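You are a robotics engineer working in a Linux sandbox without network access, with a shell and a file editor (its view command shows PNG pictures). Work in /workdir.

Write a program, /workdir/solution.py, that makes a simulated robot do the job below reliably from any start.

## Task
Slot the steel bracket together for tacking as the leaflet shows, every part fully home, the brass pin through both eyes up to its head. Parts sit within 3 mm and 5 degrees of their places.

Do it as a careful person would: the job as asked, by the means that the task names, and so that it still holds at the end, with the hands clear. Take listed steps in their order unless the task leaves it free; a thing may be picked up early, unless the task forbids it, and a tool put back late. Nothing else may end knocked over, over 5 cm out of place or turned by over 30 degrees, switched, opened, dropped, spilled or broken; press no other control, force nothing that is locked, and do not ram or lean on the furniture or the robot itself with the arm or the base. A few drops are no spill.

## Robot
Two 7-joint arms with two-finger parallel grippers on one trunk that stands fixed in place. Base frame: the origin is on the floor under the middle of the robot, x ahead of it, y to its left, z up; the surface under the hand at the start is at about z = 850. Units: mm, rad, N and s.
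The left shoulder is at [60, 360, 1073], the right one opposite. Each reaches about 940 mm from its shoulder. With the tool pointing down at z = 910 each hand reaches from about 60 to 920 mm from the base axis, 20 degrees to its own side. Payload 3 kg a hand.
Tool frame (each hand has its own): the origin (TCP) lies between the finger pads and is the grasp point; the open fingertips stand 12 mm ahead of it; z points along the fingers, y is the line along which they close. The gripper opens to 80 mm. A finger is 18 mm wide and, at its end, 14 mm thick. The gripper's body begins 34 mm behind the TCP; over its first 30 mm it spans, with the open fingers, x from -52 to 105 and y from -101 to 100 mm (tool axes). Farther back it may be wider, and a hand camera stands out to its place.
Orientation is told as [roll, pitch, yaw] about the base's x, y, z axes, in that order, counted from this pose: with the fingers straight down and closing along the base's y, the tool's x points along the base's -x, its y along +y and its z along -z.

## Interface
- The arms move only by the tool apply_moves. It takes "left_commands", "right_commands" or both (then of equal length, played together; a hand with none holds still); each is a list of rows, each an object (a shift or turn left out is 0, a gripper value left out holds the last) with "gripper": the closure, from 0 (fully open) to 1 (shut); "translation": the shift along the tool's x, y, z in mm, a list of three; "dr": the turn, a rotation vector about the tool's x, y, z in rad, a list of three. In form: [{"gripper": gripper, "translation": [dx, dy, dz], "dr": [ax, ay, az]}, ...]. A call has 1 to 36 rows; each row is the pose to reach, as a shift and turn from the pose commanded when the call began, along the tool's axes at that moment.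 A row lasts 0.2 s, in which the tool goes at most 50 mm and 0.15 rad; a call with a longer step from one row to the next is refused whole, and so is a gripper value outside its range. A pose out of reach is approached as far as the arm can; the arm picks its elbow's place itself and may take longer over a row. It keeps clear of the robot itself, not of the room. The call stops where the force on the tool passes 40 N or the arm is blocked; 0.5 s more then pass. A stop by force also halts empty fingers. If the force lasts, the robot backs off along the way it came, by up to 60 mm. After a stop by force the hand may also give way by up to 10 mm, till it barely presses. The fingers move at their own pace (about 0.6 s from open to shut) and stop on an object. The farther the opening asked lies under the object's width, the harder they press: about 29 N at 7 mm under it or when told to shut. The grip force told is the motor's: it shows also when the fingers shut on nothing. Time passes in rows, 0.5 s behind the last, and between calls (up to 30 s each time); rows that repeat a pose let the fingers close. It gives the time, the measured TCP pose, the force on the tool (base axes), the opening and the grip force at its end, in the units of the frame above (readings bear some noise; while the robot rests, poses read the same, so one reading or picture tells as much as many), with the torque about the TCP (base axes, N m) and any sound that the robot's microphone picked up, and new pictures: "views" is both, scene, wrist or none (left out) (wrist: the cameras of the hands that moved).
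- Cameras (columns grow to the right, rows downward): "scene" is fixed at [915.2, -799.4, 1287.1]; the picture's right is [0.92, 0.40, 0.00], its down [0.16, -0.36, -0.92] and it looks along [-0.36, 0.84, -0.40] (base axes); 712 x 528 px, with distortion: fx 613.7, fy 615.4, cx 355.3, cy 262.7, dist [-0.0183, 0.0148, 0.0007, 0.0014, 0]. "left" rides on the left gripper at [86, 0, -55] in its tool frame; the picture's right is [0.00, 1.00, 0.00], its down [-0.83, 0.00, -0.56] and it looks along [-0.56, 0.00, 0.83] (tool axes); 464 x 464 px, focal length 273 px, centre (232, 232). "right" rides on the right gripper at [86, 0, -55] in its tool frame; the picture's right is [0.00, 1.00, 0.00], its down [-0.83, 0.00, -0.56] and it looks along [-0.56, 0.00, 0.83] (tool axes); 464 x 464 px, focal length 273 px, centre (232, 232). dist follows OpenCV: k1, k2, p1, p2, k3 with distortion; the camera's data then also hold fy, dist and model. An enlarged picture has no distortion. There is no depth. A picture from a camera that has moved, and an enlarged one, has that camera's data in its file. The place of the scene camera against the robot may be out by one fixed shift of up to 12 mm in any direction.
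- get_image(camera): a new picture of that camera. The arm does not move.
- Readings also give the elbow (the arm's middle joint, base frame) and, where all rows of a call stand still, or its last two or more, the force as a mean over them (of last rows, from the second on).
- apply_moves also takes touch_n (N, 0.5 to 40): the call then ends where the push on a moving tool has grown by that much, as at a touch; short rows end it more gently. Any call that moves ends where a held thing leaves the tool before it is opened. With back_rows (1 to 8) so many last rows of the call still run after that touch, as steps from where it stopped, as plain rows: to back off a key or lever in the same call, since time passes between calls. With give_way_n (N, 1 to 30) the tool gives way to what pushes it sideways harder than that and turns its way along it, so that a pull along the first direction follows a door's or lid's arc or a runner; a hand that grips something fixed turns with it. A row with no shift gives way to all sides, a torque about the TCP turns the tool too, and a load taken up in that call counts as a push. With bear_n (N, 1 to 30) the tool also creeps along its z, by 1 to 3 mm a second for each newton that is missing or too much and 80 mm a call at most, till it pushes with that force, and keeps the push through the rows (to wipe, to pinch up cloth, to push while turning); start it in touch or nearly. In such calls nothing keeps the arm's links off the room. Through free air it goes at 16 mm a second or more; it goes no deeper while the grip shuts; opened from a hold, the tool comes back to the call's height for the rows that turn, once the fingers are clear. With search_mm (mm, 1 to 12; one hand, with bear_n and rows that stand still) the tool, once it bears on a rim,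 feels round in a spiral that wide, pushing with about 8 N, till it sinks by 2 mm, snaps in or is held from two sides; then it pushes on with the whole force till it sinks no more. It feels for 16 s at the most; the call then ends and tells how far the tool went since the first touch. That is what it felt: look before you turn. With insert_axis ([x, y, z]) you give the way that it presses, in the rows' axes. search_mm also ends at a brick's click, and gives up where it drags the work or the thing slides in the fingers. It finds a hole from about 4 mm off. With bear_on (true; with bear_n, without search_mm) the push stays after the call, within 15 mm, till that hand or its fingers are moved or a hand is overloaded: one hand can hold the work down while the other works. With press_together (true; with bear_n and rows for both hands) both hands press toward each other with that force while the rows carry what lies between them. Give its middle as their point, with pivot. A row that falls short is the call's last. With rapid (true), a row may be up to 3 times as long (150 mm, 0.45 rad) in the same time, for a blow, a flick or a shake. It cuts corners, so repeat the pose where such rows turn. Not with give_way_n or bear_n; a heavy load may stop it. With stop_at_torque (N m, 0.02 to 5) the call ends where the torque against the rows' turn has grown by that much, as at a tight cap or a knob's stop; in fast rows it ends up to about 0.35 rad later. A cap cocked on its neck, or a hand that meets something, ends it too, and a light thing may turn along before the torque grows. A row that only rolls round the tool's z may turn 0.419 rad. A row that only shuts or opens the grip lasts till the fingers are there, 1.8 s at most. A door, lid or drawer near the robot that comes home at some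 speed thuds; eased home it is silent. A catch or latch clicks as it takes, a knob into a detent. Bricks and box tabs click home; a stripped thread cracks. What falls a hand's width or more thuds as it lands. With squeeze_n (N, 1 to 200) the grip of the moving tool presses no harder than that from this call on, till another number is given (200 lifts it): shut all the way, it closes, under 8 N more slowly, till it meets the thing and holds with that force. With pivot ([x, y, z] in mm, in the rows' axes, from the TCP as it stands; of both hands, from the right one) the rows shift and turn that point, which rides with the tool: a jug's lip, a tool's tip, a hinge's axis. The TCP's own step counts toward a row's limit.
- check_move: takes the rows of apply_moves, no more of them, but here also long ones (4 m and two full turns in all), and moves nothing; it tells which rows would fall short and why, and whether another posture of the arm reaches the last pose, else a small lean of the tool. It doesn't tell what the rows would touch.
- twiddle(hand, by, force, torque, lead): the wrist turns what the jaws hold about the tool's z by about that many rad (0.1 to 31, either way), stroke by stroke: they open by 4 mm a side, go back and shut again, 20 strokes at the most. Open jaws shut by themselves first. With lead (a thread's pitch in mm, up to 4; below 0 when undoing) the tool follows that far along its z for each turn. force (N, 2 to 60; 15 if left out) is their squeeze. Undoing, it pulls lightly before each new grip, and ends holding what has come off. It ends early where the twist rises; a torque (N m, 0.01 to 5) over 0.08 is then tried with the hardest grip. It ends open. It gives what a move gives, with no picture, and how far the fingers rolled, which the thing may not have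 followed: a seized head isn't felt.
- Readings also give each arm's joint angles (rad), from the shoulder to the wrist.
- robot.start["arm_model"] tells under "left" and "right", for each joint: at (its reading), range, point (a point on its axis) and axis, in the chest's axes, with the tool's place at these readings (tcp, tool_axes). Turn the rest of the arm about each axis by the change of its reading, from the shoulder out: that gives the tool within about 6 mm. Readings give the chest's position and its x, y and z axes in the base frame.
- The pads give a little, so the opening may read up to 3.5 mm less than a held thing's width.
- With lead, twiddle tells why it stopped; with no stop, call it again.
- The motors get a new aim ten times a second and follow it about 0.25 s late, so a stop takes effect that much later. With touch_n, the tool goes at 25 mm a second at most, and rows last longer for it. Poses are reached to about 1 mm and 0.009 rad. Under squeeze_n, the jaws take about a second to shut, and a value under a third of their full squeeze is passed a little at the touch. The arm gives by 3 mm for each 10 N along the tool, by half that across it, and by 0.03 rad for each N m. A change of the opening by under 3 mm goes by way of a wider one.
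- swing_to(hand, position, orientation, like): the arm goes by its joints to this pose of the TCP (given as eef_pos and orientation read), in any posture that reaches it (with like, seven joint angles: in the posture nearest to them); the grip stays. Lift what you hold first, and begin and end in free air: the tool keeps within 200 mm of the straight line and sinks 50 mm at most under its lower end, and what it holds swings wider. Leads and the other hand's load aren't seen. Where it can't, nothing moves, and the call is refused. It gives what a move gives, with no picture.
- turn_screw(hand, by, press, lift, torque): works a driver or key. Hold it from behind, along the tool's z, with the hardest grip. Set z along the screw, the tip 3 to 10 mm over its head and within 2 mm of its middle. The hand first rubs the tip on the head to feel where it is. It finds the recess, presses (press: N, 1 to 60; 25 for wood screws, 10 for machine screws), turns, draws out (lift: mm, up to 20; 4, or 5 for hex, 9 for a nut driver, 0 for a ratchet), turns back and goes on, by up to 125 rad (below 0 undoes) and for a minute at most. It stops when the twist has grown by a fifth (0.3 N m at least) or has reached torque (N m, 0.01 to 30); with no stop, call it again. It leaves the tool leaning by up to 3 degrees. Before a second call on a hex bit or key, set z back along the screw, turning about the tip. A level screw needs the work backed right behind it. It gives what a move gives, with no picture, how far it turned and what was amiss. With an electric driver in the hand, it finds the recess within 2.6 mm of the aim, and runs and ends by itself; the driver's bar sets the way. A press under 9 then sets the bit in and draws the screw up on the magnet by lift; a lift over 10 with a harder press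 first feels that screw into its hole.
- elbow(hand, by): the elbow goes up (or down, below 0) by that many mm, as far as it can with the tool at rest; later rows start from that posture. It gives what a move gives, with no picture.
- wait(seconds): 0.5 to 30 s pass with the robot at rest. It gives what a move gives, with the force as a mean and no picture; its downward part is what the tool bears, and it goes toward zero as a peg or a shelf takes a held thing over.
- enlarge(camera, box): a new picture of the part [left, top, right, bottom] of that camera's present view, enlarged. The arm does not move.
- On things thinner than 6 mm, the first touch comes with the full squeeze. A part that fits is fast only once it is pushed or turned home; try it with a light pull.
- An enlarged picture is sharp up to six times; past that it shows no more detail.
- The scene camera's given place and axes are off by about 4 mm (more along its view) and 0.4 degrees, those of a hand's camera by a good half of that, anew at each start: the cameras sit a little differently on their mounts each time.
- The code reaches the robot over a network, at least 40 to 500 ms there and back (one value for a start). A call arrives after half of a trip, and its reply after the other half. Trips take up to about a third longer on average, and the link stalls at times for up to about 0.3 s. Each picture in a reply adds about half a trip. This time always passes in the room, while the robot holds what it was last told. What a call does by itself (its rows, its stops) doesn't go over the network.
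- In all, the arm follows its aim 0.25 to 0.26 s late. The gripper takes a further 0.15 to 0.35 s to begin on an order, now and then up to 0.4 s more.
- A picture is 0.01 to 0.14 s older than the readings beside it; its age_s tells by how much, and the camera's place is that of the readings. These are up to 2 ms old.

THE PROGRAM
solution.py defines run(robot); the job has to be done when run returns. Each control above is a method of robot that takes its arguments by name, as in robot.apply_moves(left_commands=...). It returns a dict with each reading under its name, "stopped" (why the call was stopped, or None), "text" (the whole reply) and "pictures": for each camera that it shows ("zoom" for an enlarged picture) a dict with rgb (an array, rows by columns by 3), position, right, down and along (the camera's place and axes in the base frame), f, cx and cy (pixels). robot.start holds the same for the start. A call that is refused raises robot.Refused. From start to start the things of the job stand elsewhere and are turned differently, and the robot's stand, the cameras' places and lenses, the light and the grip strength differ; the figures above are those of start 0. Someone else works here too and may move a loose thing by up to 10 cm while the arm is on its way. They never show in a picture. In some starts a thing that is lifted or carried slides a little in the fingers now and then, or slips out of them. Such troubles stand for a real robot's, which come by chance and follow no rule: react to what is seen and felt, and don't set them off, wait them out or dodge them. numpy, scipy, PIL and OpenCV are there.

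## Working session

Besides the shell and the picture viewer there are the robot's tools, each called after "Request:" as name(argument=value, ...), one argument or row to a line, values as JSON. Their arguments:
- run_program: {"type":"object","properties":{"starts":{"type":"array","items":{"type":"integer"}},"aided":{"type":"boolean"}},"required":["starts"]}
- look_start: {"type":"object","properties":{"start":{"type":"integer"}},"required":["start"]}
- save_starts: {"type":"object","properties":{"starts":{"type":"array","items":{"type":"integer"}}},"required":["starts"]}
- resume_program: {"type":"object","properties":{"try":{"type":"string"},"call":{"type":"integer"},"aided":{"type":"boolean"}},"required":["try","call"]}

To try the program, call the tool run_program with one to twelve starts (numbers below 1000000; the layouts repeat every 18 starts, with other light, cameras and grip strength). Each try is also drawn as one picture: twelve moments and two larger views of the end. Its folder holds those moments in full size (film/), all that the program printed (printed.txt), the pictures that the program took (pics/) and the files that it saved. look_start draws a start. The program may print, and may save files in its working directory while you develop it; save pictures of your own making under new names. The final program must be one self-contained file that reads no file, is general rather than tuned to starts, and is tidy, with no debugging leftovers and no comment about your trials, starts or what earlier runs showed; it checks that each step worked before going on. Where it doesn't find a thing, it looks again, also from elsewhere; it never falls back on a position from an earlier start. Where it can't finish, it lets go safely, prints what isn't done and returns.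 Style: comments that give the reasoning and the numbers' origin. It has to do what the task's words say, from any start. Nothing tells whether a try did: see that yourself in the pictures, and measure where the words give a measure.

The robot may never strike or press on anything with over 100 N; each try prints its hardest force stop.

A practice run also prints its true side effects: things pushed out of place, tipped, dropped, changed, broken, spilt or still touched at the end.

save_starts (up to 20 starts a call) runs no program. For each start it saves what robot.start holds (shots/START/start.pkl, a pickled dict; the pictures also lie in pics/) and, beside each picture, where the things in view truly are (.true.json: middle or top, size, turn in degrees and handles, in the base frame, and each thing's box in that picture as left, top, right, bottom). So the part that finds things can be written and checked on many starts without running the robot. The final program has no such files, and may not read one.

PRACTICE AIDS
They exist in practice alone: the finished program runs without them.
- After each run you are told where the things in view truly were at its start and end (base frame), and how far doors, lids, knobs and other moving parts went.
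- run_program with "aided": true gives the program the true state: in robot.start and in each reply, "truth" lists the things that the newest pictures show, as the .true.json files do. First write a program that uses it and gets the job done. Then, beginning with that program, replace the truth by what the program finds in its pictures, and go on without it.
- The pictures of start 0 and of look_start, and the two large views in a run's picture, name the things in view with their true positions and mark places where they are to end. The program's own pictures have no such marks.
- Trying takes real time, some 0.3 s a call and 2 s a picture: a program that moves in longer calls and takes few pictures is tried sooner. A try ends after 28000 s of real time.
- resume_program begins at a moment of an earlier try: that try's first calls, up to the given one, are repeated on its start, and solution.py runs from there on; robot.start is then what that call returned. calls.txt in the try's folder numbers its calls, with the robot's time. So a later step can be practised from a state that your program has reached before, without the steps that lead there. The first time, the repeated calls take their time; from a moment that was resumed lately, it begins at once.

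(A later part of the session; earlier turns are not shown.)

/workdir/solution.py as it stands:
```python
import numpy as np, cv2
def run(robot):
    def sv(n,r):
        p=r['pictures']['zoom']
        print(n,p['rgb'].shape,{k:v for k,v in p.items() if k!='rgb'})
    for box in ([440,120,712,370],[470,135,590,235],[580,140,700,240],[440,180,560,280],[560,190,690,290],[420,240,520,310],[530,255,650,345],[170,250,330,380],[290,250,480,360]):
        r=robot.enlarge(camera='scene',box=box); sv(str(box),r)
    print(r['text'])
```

```bash
cd /workdir; ls runs/002_start3 runs/002_start3/pics; cat runs/002_start3/calls.txt; python3 -c "
import cv2,numpy as np,glob
f=sorted(glob.glob('runs/002_start3/pics/*zoom*.png'))
ims=[cv2.imread(x) for x in f]
cv2.imwrite('pics/l1.png',np.vstack([np.hstack(ims[1:3]),np.hstack(ims[3:5]),np.hstack(ims[5:7])]))
cv2.imwrite('pics/l2.png',np.hstack(ims[7:9]))
"
```

```text
runs/002_start3:
calls.txt
film
film.png
pics
printed.txt
solution.py

runs/002_start3/pics:
000_left.json
000_left.png
000_right.json
000_right.png
000_scene.json
000_scene.png
001_zoom.json
001_zoom.png
002_zoom.json
002_zoom.png
003_zoom.json
003_zoom.png
004_zoom.json
004_zoom.png
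005_zoom.json
005_zoom.png
006_zoom.json
006_zoom.png
007_zoom.json
007_zoom.png
008_zoom.json
008_zoom.png
009_zoom.json
009_zoom.png
1 0.1 s enlarge
2 0.2 s enlarge
3 0.3 s enlarge
4 0.4 s enlarge
5 0.5 s enlarge
6 0.6 s enlarge
7 0.7 s enlarge
8 0.8 s enlarge
9 0.9 s enlarge
```

View /workdir/pics/l1.png

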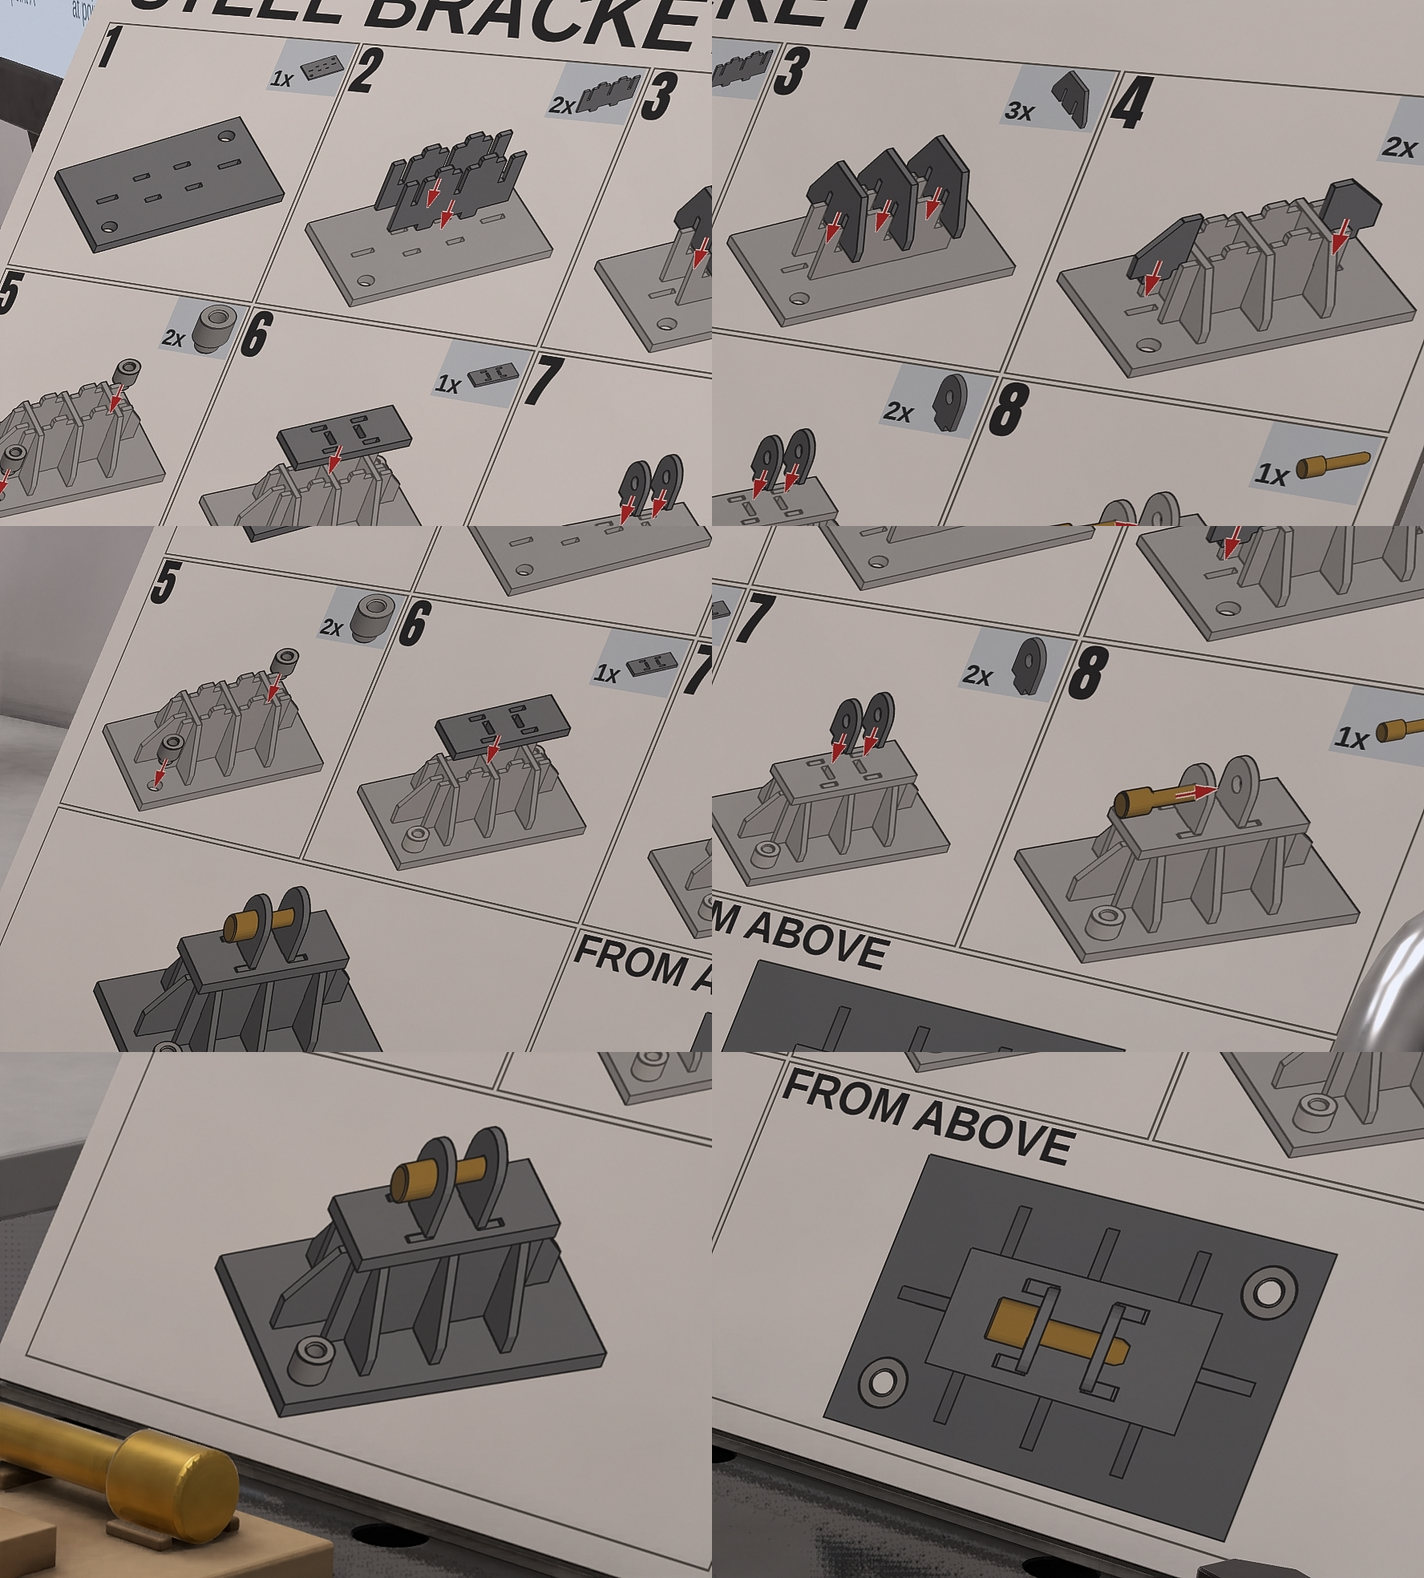

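View /workdir/pics/l2.png

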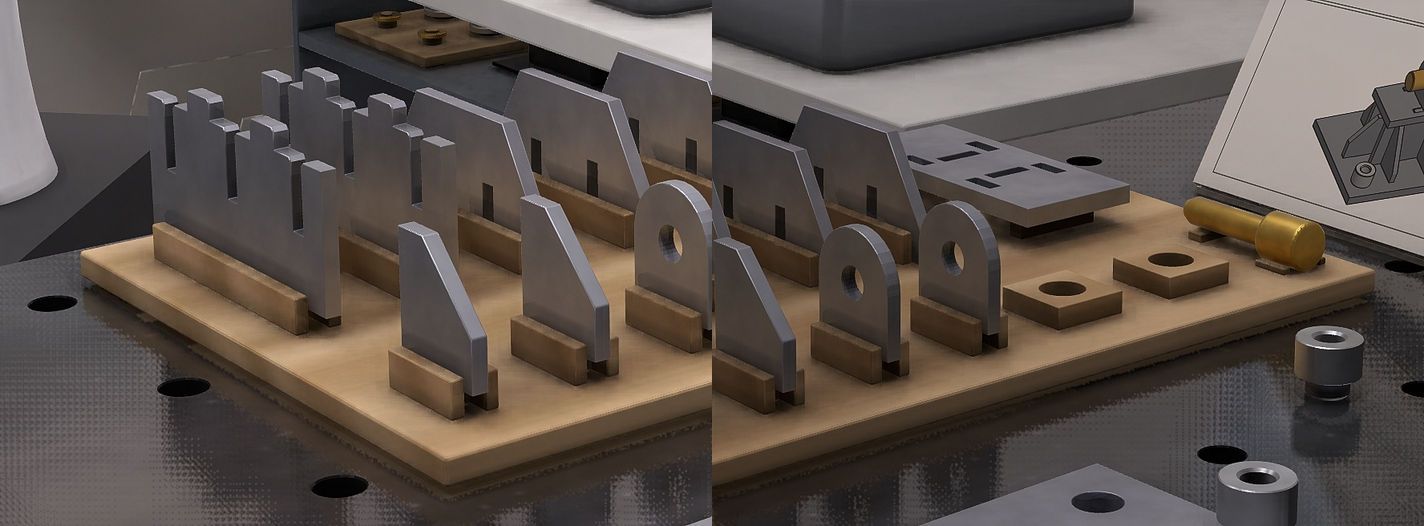

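View /workdir/runs/002_start3/film.png

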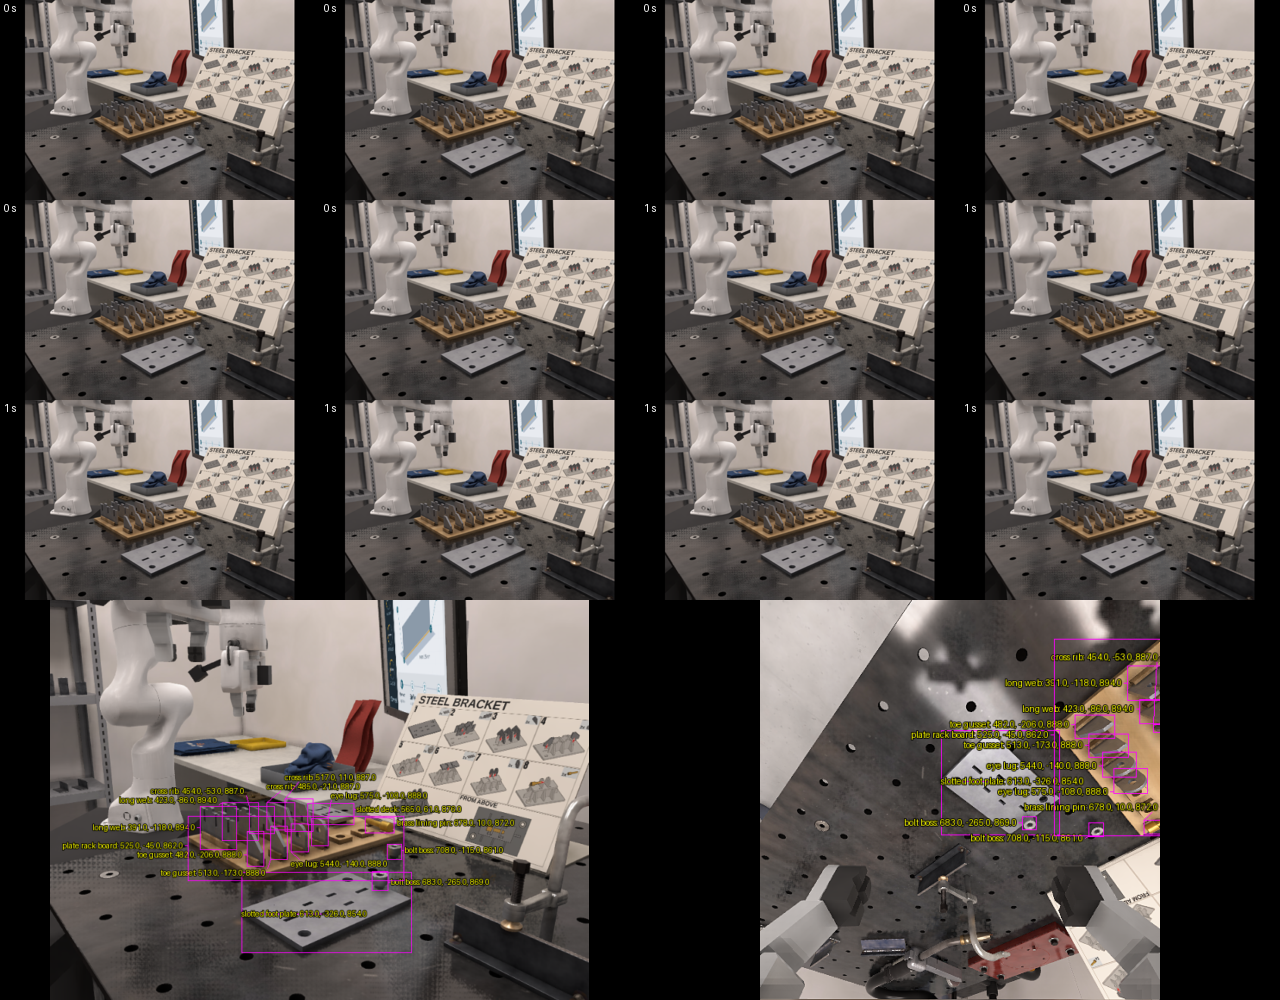

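```bash
mkdir -p /workdir/dev; cd /workdir/dev; cat > base0.py <<'E'
import numpy as np, cv2, pickle, time
from scipy.spatial.transform import Rotation as Rot
R0=np.diag([-1.,1.,-1.])
def rz(a): return Rot.from_rotvec([0,0,a]).as_matrix()
def ry(a): return Rot.from_rotvec([0,a,0]).as_matrix()
def rx(a): return Rot.from_rotvec([a,0,0]).as_matrix()
def pose(p,R):
    T=np.eye(4); T[:3,:3]=R; T[:3,3]=p; return T
def tool(p,yaw,tilt=0.):
    return pose(p,rz(yaw)@R0@ry(tilt))
def read(r,h):
    return pose(r[h+'_eef_pos'],Rot.from_euler('xyz',r[h+'_orientation']).as_matrix()@R0)
class X:
    def __init__(s,robot):
        s.robot=robot; s.r=robot.start; s.log=[]
    def T(s,h): return read(s.r,h)
    def rows(s,h,T,grip=None,step=45,n=None):
        D=np.linalg.inv(s.T(h))@T
        t=D[:3,3]; w=Rot.from_matrix(D[:3,:3]).as_rotvec()
        n=n or int(max(1,np.ceil(np.linalg.norm(t)/step),np.ceil(np.linalg.norm(w)/0.14)))
        rows=[{'translation':(t*k/n).tolist(),'dr':(w*k/n).tolist()} for k in range(1,n+1)]
        if grip is not None:
            for r in rows: r['gripper']=grip
        return rows
    def go(s,h,T,grip=None,step=45,hold=0,**kw):
        rows=s.rows(h,T,grip,step); rows+= [rows[-1]]*hold
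        s.r=s.robot.apply_moves(**{h+'_commands':rows},**kw)
        E=np.linalg.inv(T)@s.T(h)
        print('go',h,np.round(T[:3,3],1),'err',np.round(s.T(h)[:3,3]-T[:3,3],2),np.round(Rot.from_matrix(E[:3,:3]).as_rotvec(),4),'F',s.r[h+'_wrist_force'],'stop',s.r['stopped'],'t',s.r['time_s'])
        return s.r
    def pic(s,h,box=None,tag=''):
        r=s.robot.get_image(camera=h) if box is None else s.robot.enlarge(camera=h,box=box)
        p=dict(r['pictures'][h if box is None else 'zoom'])
        p['tag']=tag; p['box']=box; p['cam']=h
        if h!='scene': p['T']=s.T(h); p['gap']=s.r[h+'_finger_gap']; p['q']=s.r[h+'_joint angles']
        s.log.append(p); return p
    def save(s): pickle.dump(s.log,open('log.pkl','wb'))
def campose(target,dist,yaw,tilt):
    R=rz(yaw)@R0@ry(tilt)
    along=R@np.array([-0.5623,0,0.8269]); c=np.array(target,float)-dist*along
    return pose(c-R@np.array([86.,0,-55]),R)
def proj(p,P):
    d=np.atleast_2d(P)-p['position']
    z=d@p['along']
    return np.stack([p['cx']+p['f']*(d@p['right'])/z,p['cy']+p['f']*(d@p['down'])/z],-1)
E
cat > e1.py <<'E'
def run(robot):
    x=X(robot); h='right'
    c=np.array([643,-218,858.]); a=np.radians(9)
    T=campose(c,230,a+np.pi/2,0.597)
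    print(T)
    r=x.go(h,T); print(r['text'])
    for i in range(3):
        x.go(h,T)
    p=x.pic(h,tag='top')
    print(x.robot.get_image(camera=h)['text'])
    x.pic(h,[92,92,372,372],'topz')
    for u in (-75,-25,25,75):
        q=proj(p,c+rz(a)@[u,0,0])[0]
        x.pic(h,[int(q[0]-39),int(q[1]-39),int(q[0]+39),int(q[1]+39)],'slot')
    q=proj(p,c+rz(a)@[-80,-45,0])[0]
    x.pic(h,[int(q[0]-39),int(q[1]-39),int(q[0]+39),int(q[1]+39)],'hole')
    for yaw,tilt,dist in ((a,0,260),(a+np.pi/2,0,260),(a-np.pi/2,0,260),(a,0.6,260),(a,-0.2,260),(a+2.6,0,260)):
        T=campose(c,dist,yaw,tilt)
        if yaw>2: x.go(h,campose(c,dist,1.3,tilt))
        if yaw<-1: x.go(h,campose(c,dist,0,tilt))
        x.go(h,T); x.go(h,T)
        x.pic(h,[102,102,362,362],'cal')
    # small steps
    T=x.T(h)
    for d in ([.3,0,0],[.6,0,0],[.6,.3,0],[.6,.3,.3],[0,0,0]):
        T2=T.copy(); T2[:3,3]+=d; x.go(h,T2)
    x.go(h,campose(c,300,1.0,0))
    # rack
    rc=np.array([572,85,862.]); b=np.radians(-45)
    T=campose(rc+rz(b)@[0,-40,0],380,b+np.pi/2,0.3)
    x.go('left',tool([500,450,1200],0))
    x.go(h,T); x.pic(h,tag='rack'); 
    x.save()
E
cat base0.py e1.py > ../solution.py
```

```text
(no output)
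```

Request:
run_program(
  starts=[0],
)

```text
start 0: the program ran to its end; ended at 65 s after 41 calls; force stops 0; side effects: none; picture: runs/003_start0/film.png
truly, at the start (base frame, mm): slotted foot plate middle [643.0, -218.0, 854.0], turned 9.0 degrees; long web middle [436.0, 16.0, 894.0], turned -45.0 degrees; toe gusset middle [524.0, -74.0, 888.0], turned -45.0 degrees; eye lug middle [588.0, -10.0, 888.0], turned -45.0 degrees; bolt boss middle [662.0, -201.0, 869.0], turned -106.0 degrees; long web middle [468.0, 48.0, 894.0], turned -45.0 degrees; toe gusset middle [556.0, -42.0, 888.0], turned -45.0 degrees; eye lug middle [620.0, 22.0, 888.0], turned -45.0 degrees; bolt boss middle [588.0, -161.0, 869.0], turned -64.0 degrees; cross rib middle [500.0, 79.0, 887.0], turned -45.0 degrees; cross rib middle [532.0, 111.0, 887.0], turned -45.0 degrees; cross rib middle [564.0, 142.0, 887.0], turned -45.0 degrees; slotted deck middle [614.0, 191.0, 876.0], turned -45.0 degrees; brass lining pin middle [726.0, 138.0, 872.0], turned 45.0 degrees; clamp screw middle [866.0, -336.0, 948.0], turned to -240.0 degrees (shut -1440.0, open 1440.0); clamp pad middle [863.0, -339.0, 904.0], slid to -1.2 (shut -7.0, open 7.0)
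truly, at the end (base frame, mm): slotted foot plate middle [643.0, -218.0, 854.0], turned 9.0 degrees; long web middle [436.0, 16.0, 894.0], turned -45.0 degrees; toe gusset middle [524.0, -74.0, 888.0], turned -45.0 degrees; eye lug middle [588.0, -10.0, 888.0], turned -45.0 degrees; bolt boss middle [662.0, -201.0, 869.0], turned -106.0 degrees; long web middle [468.0, 48.0, 894.0], turned -45.0 degrees; toe gusset middle [556.0, -42.0, 888.0], turned -45.0 degrees; eye lug middle [620.0, 22.0, 888.0], turned -45.0 degrees; bolt boss middle [588.0, -161.0, 869.0], turned -64.0 degrees; cross rib middle [500.0, 79.0, 887.0], turned -45.0 degrees; cross rib middle [532.0, 111.0, 887.0], turned -45.0 degrees; cross rib middle [564.0, 142.0, 887.0], turned -45.0 degrees; slotted deck middle [614.0, 191.0, 876.0], turned -45.0 degrees; brass lining pin middle [726.0, 138.0, 872.0], turned 45.0 degrees; plate rack board middle [571.0, 86.0, 862.0], turned -45.0 degrees; teaching monitor middle [807.0, 645.0, 1219.0], turned to 0.0 degrees (shut -8.0, open 3.0)
truly, parts that move: clamp screw turns from -1440 (shut) to 1440 (open) degrees: -240 at the start, -240 to -240 on the way, -240 at the end; clamp pad slides from -7 (shut) to 7 (open) mm: -1.2 at the start, -1.2 to -1.2 on the way, -1.2 at the end; teaching monitor turns from -8 (shut) to 3 (open) degrees: 0 at the start, 0 to 0 on the way, 0 at the end
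ken
go right [ 583.5 -227.4 1018. ] err [ 1.36 -0.88 -0.69] [-0.004   0.005   0.0031] F [-0.5, -0.5, 0.5] stop None t 16.1
go right [ 583.5 -227.4 1018. ] err [-0.84  0.82 -0.19] [ 0.004  -0.005   0.0001] F [-0.7, 1.1, 0.5] stop None t 17.3
go right [ 652.4 -277.5 1018. ] err [0.08 0.16 0.61] [-0.005   0.003  -0.0081] F [-0.3, 0.0, 0.5] stop None t 21.5
go right [ 652.4 -277.5 1018. ] err [ 0.08  0.36 -0.19] [0.004  0.002  0.0039] F [-0.2, -0.2, -0.3] stop None t 22.7
go right [ 582.8 -218.  1018. ] err [0.1  0.4  0.61] [-0.003 -0.002  0.004] F [0.4, -1.1, 0.6] stop None t 27.0
go right [ 633.6 -158.5 1018. ] err [-0.18 -0.46  0.31] [ 0.007  -0.002  -0.0017] F [-0.5, 0.0, -0.2] stop None t 30.2
go right [ 633.6 -158.5 1018. ] err [-0.18 -0.26 -0.79] [-0.004   0.002  -0.0057] F [-0.8, -0.7, 0.2] stop None t 31.5
go right [ 683.2 -211.6 1024. ] err [ 0.04 -0.46  1.76] [-0.0102 -0.003   0.0017] F [0.1, 0.3, 0.8] stop None t 35.7
go right [ 683.2 -211.6 1024. ] err [-0.06  0.14 -0.74] [0.0061 0.004  0.0042] F [-1.5, -0.9, 0.3] stop None t 36.9
go right [ 553.3 -232.2 1002.8] err [-0.63 -0.2   0.05] [-0.0004 -0.006  -0.0019] F [0.2, 0.9, -0.7] stop None t 39.9
go right [ 553.3 -232.2 1002.8] err [ 0.27  0.1  -0.35] [ 0.0012  0.008  -0.0039] F [0.7, 0.1, 0.3] stop None t 41.2
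go right [ 626.9 -276.  1018. ] err [ 0.5  -0.8  -0.19] [0.    0.    0.001] F [-0.4, -0.6, -0.7] stop None t 44.7
go right [ 698.8 -240.6 1018. ] err [ 0.2   0.08 -0.29] [ 0.003  -0.     -0.0009] F [-0.4, -0.1, 0.6] stop None t 47.9
go right [ 698.8 -240.6 1018. ] err [ 0.1   0.28 -0.09] [0.003  0.     0.0031] F [-0.1, -0.1, -0.3] stop None t 49.1
go right [ 699.2 -240.3 1017.9] err [-0.3  0.   0. ] [ 0. -0. -0.] F [-0.2, 0.2, 0.3] stop None t 51.0
go right [ 699.5 -240.3 1017.9] err [0.4 0.3 0. ] [ 0. -0. -0.] F [-0.3, 0.7, 0.4] stop None t 52.2
go right [ 699.5 -240.  1017.9] err [ 0.  -0.2  0.2] [ 0. -0. -0.] F [-0.4, -0.1, -0.2] stop None t 53.4
go right [ 699.5 -240.  1018.2] err [ 0.  -0.2 -0.1] [ 0. -0. -0.] F [0.1, 0.2, 0.3] stop None t 54.6
go right [ 698.9 -240.3 1017.9] err [-0.4 -0.4  0.2] [-0.     0.002 -0.   ] F [-0.8, 0.1, 0.5] stop None t 55.8
go right [ 598.3 -287.6 1051.1] err [-0.52  0.38 -0.17] [0.    0.    0.002] F [0.5, -0.5, 0.7] stop None t 59.4
go left [ 500.  450. 1200.] err [-0.2 -0.6  0. ] [ 0.004 -0.002  0.002] F [0.9, -0.4, -0.6] stop None t 61.7
go right [ 511.6   24.6 1147.4] err [ 1.66 -0.04  1.43] [0.003  0.     0.0032] F [-0.9, -0.8, 0.1] stop None t 64.2
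```

```bash
cd /workdir; head -60 runs/003_start0/printed.txt; ls runs/003_start0; cat > dev/mont.py <<'E'
import cv2,numpy as np,pickle,sys
def mont(ims,cols,out,size=None):
    if size: ims=[cv2.resize(i,size,interpolation=cv2.INTER_AREA) for i in ims]
    h=max(i.shape[0] for i in ims); w=max(i.shape[1] for i in ims)
    rows=(len(ims)+cols-1)//cols
    M=np.zeros((rows*h,cols*w,3),np.uint8)
    for k,i in enumerate(ims):
        if i.ndim==2: i=np.dstack([i]*3)
        M[k//cols*h:k//cols*h+i.shape[0],k%cols*w:k%cols*w+i.shape[1]]=i
    cv2.imwrite(out,M[...,::-1])
if __name__=='__main__':
    L=pickle.load(open(sys.argv[1]+'/log.pkl','rb'))
    idx=eval(sys.argv[2]); cols=int(sys.argv[3])
    sz=eval(sys.argv[4]) if len(sys.argv)>4 else None
    ims=[]
    for i in idx:
        im=L[i]['rgb'].copy(); cv2.putText(im,f"{i} {L[i]['tag']}",(5,20),0,.6,(255,255,0),1); ims.append(im)
    mont(ims,cols,'/workdir/pics/v.png',sz)
E
python3 dev/mont.py runs/003_start0 "[0,1,2,3,4,6,7,8,13]" 3
```

```text
[[ 1.29375343e-01 -9.87688341e-01  8.79418136e-02  6.36717114e+02]
 [-8.16843765e-01 -1.56434465e-01 -5.55242759e-01 -1.78331421e+02]
 [ 5.62163929e-01  0.00000000e+00 -8.27025826e-01  9.94161141e+02]
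 [ 0.00000000e+00  0.00000000e+00  0.00000000e+00  1.00000000e+00]]
go right [ 636.7 -178.3  994.2] err [-0.42 -0.67  0.44] [-0.0022  0.     -0.0026] F [0.3, 0.0, -0.2] stop None t 3.4
time_s: 3.4
left_eef_pos: [624.2, 245.1, 1176.8]
left_orientation: [0.0, 0.0, 0.0]
left_wrist_force: [0.1, 0.0, 0.0]
left_wrist_torque: [0.04, 0.0, 0.01]
left_finger_gap: 80.0
left_grip_force: 0.0
left_joint angles: [0.11, 0.04, 0.093, 1.747, -0.003, 1.354, 0.204]
left_elbow: [148.8, 343.1, 1385.3]
right_eef_pos: [636.3, -179.0, 994.6]
right_orientation: [0.004, 0.597, 1.731]
right_wrist_force: [0.3, 0.0, -0.2]
right_wrist_torque: [0.04, 0.0, 0.01]
right_finger_gap: 80.0
right_grip_force: 0.1
right_joint angles: [0.272, 0.36, 0.215, 1.81, -0.67, 1.276, -0.949]
right_elbow: [235.9, -295.0, 1342.6]
right joints allow a turn about the tool's z of: [3.142, -2.793]
chest position: [0.0, -0.2, 1073.0]
chest axes: [[1.0, 0.0001, 0.0001], [-0.0001, 1.0, 0.0002], [-0.0001, -0.0002, 1.0]]
go right [ 636.7 -178.3  994.2] err [ 0.58  0.13 -0.16] [-0.0019  0.     -0.0001] F [0.1, -0.6, 0.1] stop None t 4.6
go right [ 636.7 -178.3  994.2] err [-0.12  0.63 -0.66] [ 0.0063 -0.001   0.004 ] F [-0.6, 0.1, -0.6] stop None t 5.8
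go right [ 636.7 -178.3  994.2] err [-0.72  0.13  0.54] [-0.0009  0.     -0.0001] F [-0.1, 0.9, 0.0] stop None t 7.0
taken
go right [ 583.5 -227.4 1018. ] err [ 1.36 -0.88 -0.69] [-0.004   0.005   0.0031] F [-0.5, -0.5, 0.5] stop None t 16.1
go right [ 583.5 -227.4 1018. ] err [-0.84  0.82 -0.19] [ 0.004  -0.005   0.0001] F [-0.7, 1.1, 0.5] stop None t 17.3
go right [ 652.4 -277.5 1018. ] err [0.08 0.16 0.61] [-0.005   0.003  -0.0081] F [-0.3, 0.0, 0.5] stop None t 21.5
go right [ 652.4 -277.5 1018. ] err [ 0.08  0.36 -0.19] [0.004  0.002  0.0039] F [-0.2, -0.2, -0.3] stop None t 22.7
go right [ 582.8 -218.  1018. ] err [0.1  0.4  0.61] [-0.003 -0.002  0.004] F [0.4, -1.1, 0.6] stop None t 27.0
go right [ 633.6 -158.5 1018. ] err [-0.18 -0.46  0.31] [ 0.007  -0.002  -0.0017] F [-0.5, 0.0, -0.2] stop None t 30.2
go right [ 633.6 -158.5 1018. ] err [-0.18 -0.26 -0.79] [-0.004   0.002  -0.0057] F [-0.8, -0.7, 0.2] stop None t 31.5
go right [ 683.2 -211.6 1024. ] err [ 0.04 -0.46  1.76] [-0.0102 -0.003   0.0017] F [0.1, 0.3, 0.8] stop None t 35.7
go right [ 683.2 -211.6 1024. ] err [-0.06  0.14 -0.74] [0.0061 0.004  0.0042] F [-1.5, -0.9, 0.3] stop None t 36.9
go right [ 553.3 -232.2 1002.8] err [-0.63 -0.2   0.05] [-0.0004 -0.006  -0.0019] F [0.2, 0.9, -0.7] stop None t 39.9
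go right [ 553.3 -232.2 1002.8] err [ 0.27  0.1  -0.35] [ 0.0012  0.008  -0.0039] F [0.7, 0.1, 0.3] stop None t 41.2
go right [ 626.9 -276.  1018. ] err [ 0.5  -0.8  -0.19] [0.    0.    0.001] F [-0.4, -0.6, -0.7] stop None t 44.7
go right [ 698.8 -240.6 1018. ] err [ 0.2   0.08 -0.29] [ 0.003  -0.     -0.0009] F [-0.4, -0.1, 0.6] stop None t 47.9
go right [ 698.8 -240.6 1018. ] err [ 0.1   0.28 -0.09] [0.003  0.     0.0031] F [-0.1, -0.1, -0.3] stop None t 49.1
go right [ 699.2 -240.3 1017.9] err [-0.3  0.   0. ] [ 0. -0. -0.] F [-0.2, 0.2, 0.3] stop None t 51.0
go right [ 699.5 -240.3 1017.9] err [0.4 0.3 0. ] [ 0. -0. -0.] F [-0.3, 0.7, 0.4] stop None t 52.2
go right [ 699.5 -240.  1017.9] err [ 0.  -0.2  0.2] [ 0. -0. -0.] F [-0.4, -0.1, -0.2] stop None t 53.4
go right [ 699.5 -240.  1018.2] err [ 0.  -0.2 -0.1] [ 0. -0. -0.] F [0.1, 0.2, 0.3] stop None t 54.6
go right [ 698.9 -240.3 1017.9] err [-0.4 -0.4  0.2] [-0.     0.002 -0.   ] F [-0.8, 0.1, 0.5] stop None t 55.8
go right [ 598.3 -287.6 1051.1] err [-0.52  0.38 -0.17] [0.    0.    0.002] F [0.5, -0.5, 0.7] stop None t 59.4
go left [ 500.  450. 1200.] err [-0.2 -0.6  0. ] [ 0.004 -0.002  0.002] F [0.9, -0.4, -0.6] stop None t 61.7
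go right [ 511.6   24.6 1147.4] err [ 1.66 -0.04  1.43] [0.003  0.     0.0032] F [-0.9, -0.8, 0.1] stop None t 64.2
calls.txt
film
film.png
log.pkl
pics
printed.txt
solution.py
```

View /workdir/pics/v.png

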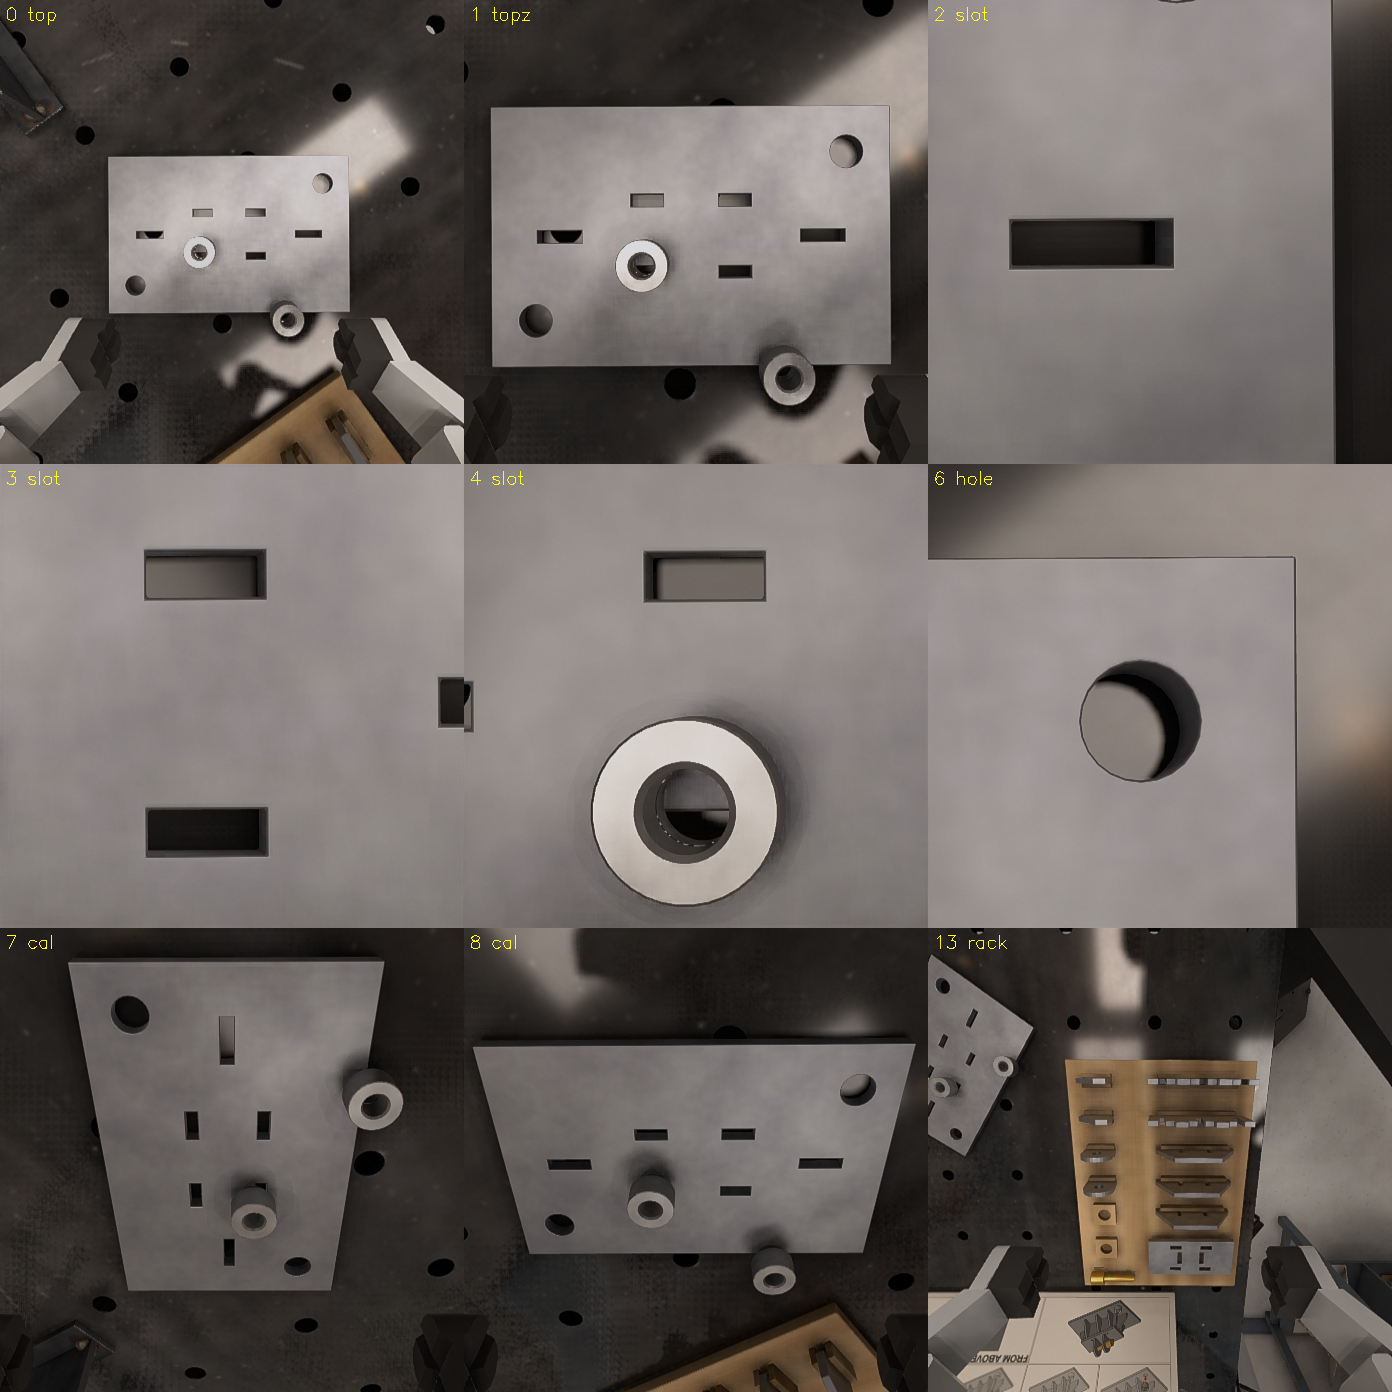

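```bash
cd /workdir/dev; cat > fit0.py <<'E'
from base0 import *
from scipy.ndimage import map_coordinates, gaussian_filter
from scipy.optimize import least_squares
def camT(p):
    R=np.column_stack([p['right'],p['down'],p['along']]); U,_,V=np.linalg.svd(R); return pose(p['position'],U@V)
def gray(p):
    if 'g' not in p: p['g']=gaussian_filter(p['rgb'].astype(float).mean(2),0.6)
    return p['g']
def prj(p,C,P):
    d=(P-C[:3,3])@C[:3,:3]
    return np.stack([p['cx']+p['f']*d[:,0]/d[:,2],p['cy']+p['f']*d[:,1]/d[:,2]],-1)
def app(T,P): return P@T[:3,:3].T+T[:3,3]
def exp6(v): return pose(v[:3],Rot.from_rotvec(v[3:]).as_matrix())
def log6(T): return np.r_[T[:3,3],Rot.from_matrix(T[:3,:3]).as_rotvec()]
def seg(a,b,step=2.,m=1.):
    a=np.array(a,float);b=np.array(b,float);L=np.linalg.norm(b-a);t=(b-a)/L
    s=np.linspace(m,L-m,max(2,int(L/step)))
    return np.hstack([a+s[:,None]*t,np.tile(t,(len(s),1))])
def rect(cx,cy,w,h,z=0,step=2.):
    c=[(cx-w/2,cy-h/2,z),(cx+w/2,cy-h/2,z),(cx+w/2,cy+h/2,z),(cx-w/2,cy+h/2,z)]
    return np.vstack([seg(c[i],c[(i+1)%4],step) for i in range(4)])
def circ(cx,cy,r,z=0,n=32):
    a=np.arange(n)*2*np.pi/n
    return np.stack([cx+r*np.cos(a),cy+r*np.sin(a),z+0*a,-np.sin(a),np.cos(a),0*a],1)
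def search(p,uv,n,rng,sign=0):
    s=np.arange(-rng,rng+.01,.5)
    q=uv[:,None]+s[None,:,None]*n[:,None]
    t=np.stack([-n[:,1],n[:,0]],1)[:,None]
    g=gray(p); I=0
    for k in(-1,0,1):
        w=q+k*t; I=I+map_coordinates(g,[w[...,1]-OFF,w[...,0]-OFF],order=1,mode='nearest')/3
    G=I[:,2:]-I[:,:-2]; G=np.abs(G) if np.isscalar(sign) and sign==0 else G*np.reshape(sign,(-1,1))
    k=np.clip(G.argmax(1),1,G.shape[1]-2); i=np.arange(len(k))
    a,b,c=G[i,k-1],G[i,k],G[i,k+1]
    d=s[k+1]+.5*np.clip(.5*(a-c)/np.minimum(a-2*b+c,-1e-6),-1,1)
    H,W=g.shape
    ok=(uv[:,0]>3)&(uv[:,1]>3)&(uv[:,0]<W-3)&(uv[:,1]<H-3)&(b>3)
    return d,ok,b
OFF=0.5
def normals(p,C,P,Tn):
    uv=prj(p,C,P); t=prj(p,C,P+Tn*.1)-uv; t/=np.linalg.norm(t,axis=1)[:,None]
    return uv,np.stack([-t[:,1],t[:,0]],1)
def rectify(p,C,T,xr,yr,s=10):
    xs=np.arange(xr[0],xr[1],1/s); ys=np.arange(yr[1],yr[0],-1/s)
    X,Y=np.meshgrid(xs,ys); uv=prj(p,C,app(T,np.stack([X.ravel(),Y.ravel(),0*X.ravel()],1)))-OFF
    return cv2.remap(p['rgb'],uv[:,0].reshape(X.shape).astype('f4'),uv[:,1].reshape(X.shape).astype('f4'),cv2.INTER_CUBIC)
E
cat > a1.py <<'E'
from fit0 import *
np.set_printoptions(precision=3,suppress=True,linewidth=160)
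L=pickle.load(open('../runs/003_start0/log.pkl','rb'))
for p in L:
    print(p['tag'],p['box'],p['f'],p['cx'],p['cy'],log6(np.linalg.inv(p['T'])@camT(p)))
feat=[('r',0,0,200,130)]+[('r',sx*22,sy*18,17,7) for sx in(-1,1) for sy in(-1,1)]+[('r',sx*66,0,23,7) for sx in(-1,1)]+[('c',s*78,s*42,8.5) for s in(-1,1)]
def edges(f): return rect(*f[1:]) if f[0]=='r' else circ(*f[1:])
P0=pose([643,-218,858],rz(np.radians(9)))
def fit(p,E,T,rngs=(10,5,2.5,1.5)):
    C=camT(p)
    for rng in rngs:
        uv,n=normals(p,C,app(T,E[:,:3]),E[:,3:]@T[:3,:3].T)
        d,ok,b=search(p,uv,n,rng); tgt=uv+d[:,None]*n
        f=lambda v:((prj(p,C,app(T@exp6(v),E[ok,:3]))-tgt[ok])*n[ok]).sum(1)
        r=least_squares(f,np.zeros(6),loss='cauchy',f_scale=max(.3,rng/5),x_scale=[1,1,1,.01,.01,.01]); T=T@exp6(r.x)
    return T,np.median(abs(r.fun))
T1,e=fit(L[1],edges(feat[0]),P0); print(log6(np.linalg.inv(P0)@T1),e)
for k in (1,2,3,4,5,6):
  p=L[k];C=camT(p)
  for f in feat[1:]:
    v=np.array(f[1:],float)
    try:
      for rng in (8,4,2):
        E=edges((f[0],*v)); uv,n=normals(p,C,app(T1,E[:,:3]),E[:,3:]@T1[:3,:3].T)
        d,ok,b=search(p,uv,n,rng*(1 if k>1 else .4)+1); tgt=uv+d[:,None]*n
        if ok.mean()<.8: raise ValueError
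        def g(w):
            P=E[:,:3].copy(); sc=w[2:]/v[2:]; P[:,:2]=(P[:,:2]-v[:2])*sc+w[:2]
            return ((prj(p,C,app(T1,P))-tgt)*n).sum(1)[ok]
        r=least_squares(g,v,loss='cauchy',f_scale=.5); v=r.x
      print(k,f[0],v,np.median(abs(r.fun)).round(2))
    except ValueError: pass
E
python3 a1.py
```

```text
top None 273.2 232.0 232.0 [ 86.176  -0.047 -52.906  -0.469  -0.468   1.52 ]
topz [92, 92, 372, 372] 452.8 232.0 232.0 [ 86.176  -0.047 -52.906  -0.469  -0.468   1.52 ]
slot [281, 193, 359, 271] 1625.3 -291.5 232.0 [ 86.176  -0.047 -52.906  -0.469  -0.468   1.52 ]
slot [221, 194, 299, 272] 1625.3 65.4 226.1 [ 86.176  -0.047 -52.906  -0.469  -0.468   1.52 ]
slot [162, 194, 240, 272] 1625.3 416.4 226.1 [ 86.176  -0.047 -52.906  -0.469  -0.468   1.52 ]
slot [102, 194, 180, 272] 1625.3 773.3 226.1 [ 86.176  -0.047 -52.906  -0.469  -0.468   1.52 ]
hole [287, 140, 365, 218] 1625.3 -327.2 547.3 [ 86.176  -0.047 -52.906  -0.469  -0.468   1.52 ]
cal [102, 102, 362, 362] 487.6 232.0 232.0 [ 85.376  -1.44  -54.022  -0.468  -0.468   1.519]
cal [102, 102, 362, 362] 487.6 232.0 232.0 [ 86.886   0.032 -53.527  -0.469  -0.468   1.519]
cal [102, 102, 362, 362] 487.6 232.0 232.0 [ 84.362  -0.033 -53.732  -0.467  -0.469   1.519]
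cal [102, 102, 362, 362] 487.6 232.0 232.0 [ 84.899  -1.149 -53.915  -0.467  -0.466   1.519]
cal [102, 102, 362, 362] 487.6 232.0 232.0 [ 85.523  -1.123 -53.603  -0.468  -0.469   1.52 ]
cal [102, 102, 362, 362] 487.6 232.0 232.0 [ 86.193   1.159 -53.904  -0.467  -0.468   1.519]
rack None 273.2 232.0 232.0 [ 85.745  -1.145 -53.234  -0.47   -0.464   1.519]
[ 1.326  1.052  1.653  0.004 -0.005  0.005] 0.11872053160385002
1 r [-21.975 -17.893  17.101   7.067] 0.03
1 r [-22.016  18.067  16.69    6.613] 0.04
1 r [ 22.135 -17.912  17.066   7.343] 0.03
1 r [-66.114  -0.018  23.042   6.892] 0.02
1 r [65.864  0.165 22.986  6.914] 0.09
1 c [-78.046 -42.03    8.534] 0.11
1 c [78.005 42.006  8.347] 0.06
2 r [-66.026   0.082  23.112   7.093] 0.08
3 r [-21.959 -17.974  17.139   7.13 ] 0.06
3 r [-21.982  18.064  17.172   7.025] 0.18
4 r [ 22.127 -17.965  17.1     7.159] 0.02
5 r [66.027  0.04  23.067  7.162] 0.09
6 c [-78.22  -42.139   8.563] 0.16
```

```bash
cd /workdir/dev; cat > a2.py <<'E'
from fit0 import *
import sys
np.set_printoptions(precision=3,suppress=True,linewidth=160)
L=pickle.load(open(sys.argv[1]+'/log.pkl','rb'))
feat=[('r',0,0,200,130)]+[('r',sx*22,sy*18,17,7) for sx in(-1,1) for sy in(-1,1)]+[('r',sx*66,0,23,7) for sx in(-1,1)]+[('c',s*78,s*42,8.5) for s in(-1,1)]
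def edges(f): return rect(*f[1:]) if f[0]=='r' else circ(*f[1:])
E=np.vstack([edges(f) for f in feat])
P0=pose([644,-217,858],rz(np.radians(9.2)))
def fit(p,E,T,rngs=(8,5,2.5,1.5,1.5)):
    C=camT(p)
    for rng in rngs:
        uv,n=normals(p,C,app(T,E[:,:3]),E[:,3:]@T[:3,:3].T)
        d,ok,b=search(p,uv,n,rng); tgt=uv+d[:,None]*n
        f=lambda v:((prj(p,C,app(T@exp6(v),E[ok,:3]))-tgt[ok])*n[ok]).sum(1)
        r=least_squares(f,np.zeros(6),loss='cauchy',f_scale=max(.3,rng/5),x_scale=[1,1,1,.01,.01,.01]); T=T@exp6(r.x)
    return T,np.median(abs(r.fun)),(E[ok,:3],tgt[ok],n[ok])
obs=[]
for p in L:
    if p['tag'] in('cal','topz'):
        T,e,o=fit(p,E,P0); print(log6(np.linalg.inv(P0)@T),round(e,2)); obs.append((p,o))
C0=exp6(np.array([86,0,-55,-.4685,-.4685,1.5195]))
for name in ('cam','tcp'):
  def f(v,split=False):
    T=P0@exp6(np.r_[v[:3],0,0,v[3]]); out=[]
    for p,(P,t,n) in obs:
        C=(camT(p) if name=='cam' else p['T']@C0)@exp6(v[4:10])
        q=dict(p); q['f']=p['f']*(1+v[10])
        out.append(((prj(q,C,app(T,P))-t)*n).sum(1))
    return out if split else np.concatenate(out)
  r=least_squares(f,np.zeros(11),loss='cauchy',f_scale=1,x_scale=[1,1,1,.01,1,1,1,.01,.01,.01,.01])
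  print(name,r.x,[round(float(np.median(abs(o))),2) for o in f(r.x,True)])
E
python3 a2.py ../runs/003_start0
```

```text
[ 0.196  0.256  1.665  0.003 -0.004  0.002] 0.15
[-1.317 -3.914  2.799  0.    -0.003  0.001] 0.13
[ 0.328 -1.775  2.53   0.002 -0.001  0.001] 0.12
[-3.757 -2.292  2.6   -0.003  0.     0.002] 0.07
[ 0.582 -3.986  1.699 -0.001 -0.002  0.002] 0.16
[-1.977 -3.977  2.581 -0.    -0.002  0.001] 0.09
[-0.856 -0.256  2.657  0.003  0.002  0.002] 0.13
cam [-1.647 -1.993 -1.187  0.003  1.483 -1.869  1.252  0.002  0.002 -0.001  0.007] [0.17, 0.22, 0.16, 0.16, 0.2, 0.15, 0.18]
tcp [-1.603 -0.729 -0.654  0.012  0.571 -1.689  3.793  0.003  0.006 -0.01   0.   ] [0.19, 0.25, 0.23, 0.21, 0.29, 0.18, 0.28]
```

```bash
cd /workdir/dev; cat > e2.py <<'E'
def run(robot):
    x=X(robot); h='right'
    np.set_printoptions(precision=4,suppress=True)
    def show(n,r): print(n,r['time_s'],r['right_eef_pos'],r['right_orientation'],r['pictures']['right']['position'] if r.get('pictures') else '')
    x.go('left',tool([500,450,1200],0))
    T=tool([560,-200,1000],0.5)
    show('move',x.go(h,T,views='wrist'))
    for i in range(3):
        x.r=robot.wait(seconds=.5); show('wait',x.r)
    r=robot.get_image(camera=h); print(r.keys(),r['pictures']['right']['position'])
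    for d in ([.3,0,0],)*4+([-.3,0,0],)*4+([0,0,0],)*2+([0,5,0],[0,-5,0],[0,0,20],[0,0,-20]):
        x.r=robot.apply_moves(right_commands=[{'translation':d}]); show(str(d),x.r)
        x.r=robot.wait(seconds=.5); show('   wait',x.r)
    b=np.radians(-45)
    show_T=tool([600,-480,1070],np.radians(45))
    for name,c,z,yaw,tilt,off in (('web',(436,16),912,b,0,0),('rib',(500,79),905,b,0,0),('gusset',(524,-74),895,b,0,0),('lug',(588,-10),908,b,0,0)):
        G=tool([c[0],c[1],z],yaw,tilt); U=G.copy(); U[2,3]+=100
        x.go(h,U,grip=.7); x.pic(h,tag=name+' above')
        x.go(h,G,step=15,hold=2); x.pic(h,tag=name+' open')
        x.r=robot.apply_moves(right_commands=[{'gripper':1}]); print(x.r['right_finger_gap'],x.r['right_grip_force'],x.r['right_wrist_force'],x.r['right_wrist_torque'])
        x.go(h,U,step=15); x.pic(h,tag=name+' held')
        x.pic(h,[132,150,332,350],name+' held')
        x.go(h,show_T,hold=2)
        p=x.pic('scene',tag=name); q=proj(p,show_T[:3,3]-[0,0,15])[0]
        x.pic('scene',[int(q[0]-100),int(q[1]-74),int(q[0]+100),int(q[1]+74)],name)
        x.pic('scene',[int(q[0]-60),int(q[1]-30),int(q[0]+60),int(q[1]+60)],name)
        x.go(h,U,hold=2); G2=G.copy(); G2[2,3]+=1.5
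        x.go(h,G2,step=10,touch_n=15)
        x.r=robot.apply_moves(right_commands=[{'gripper':.7}]); x.go(h,U,step=20)
    x.save()
E
cat base0.py e2.py > ../solution.py
```

```text
(no output)
```

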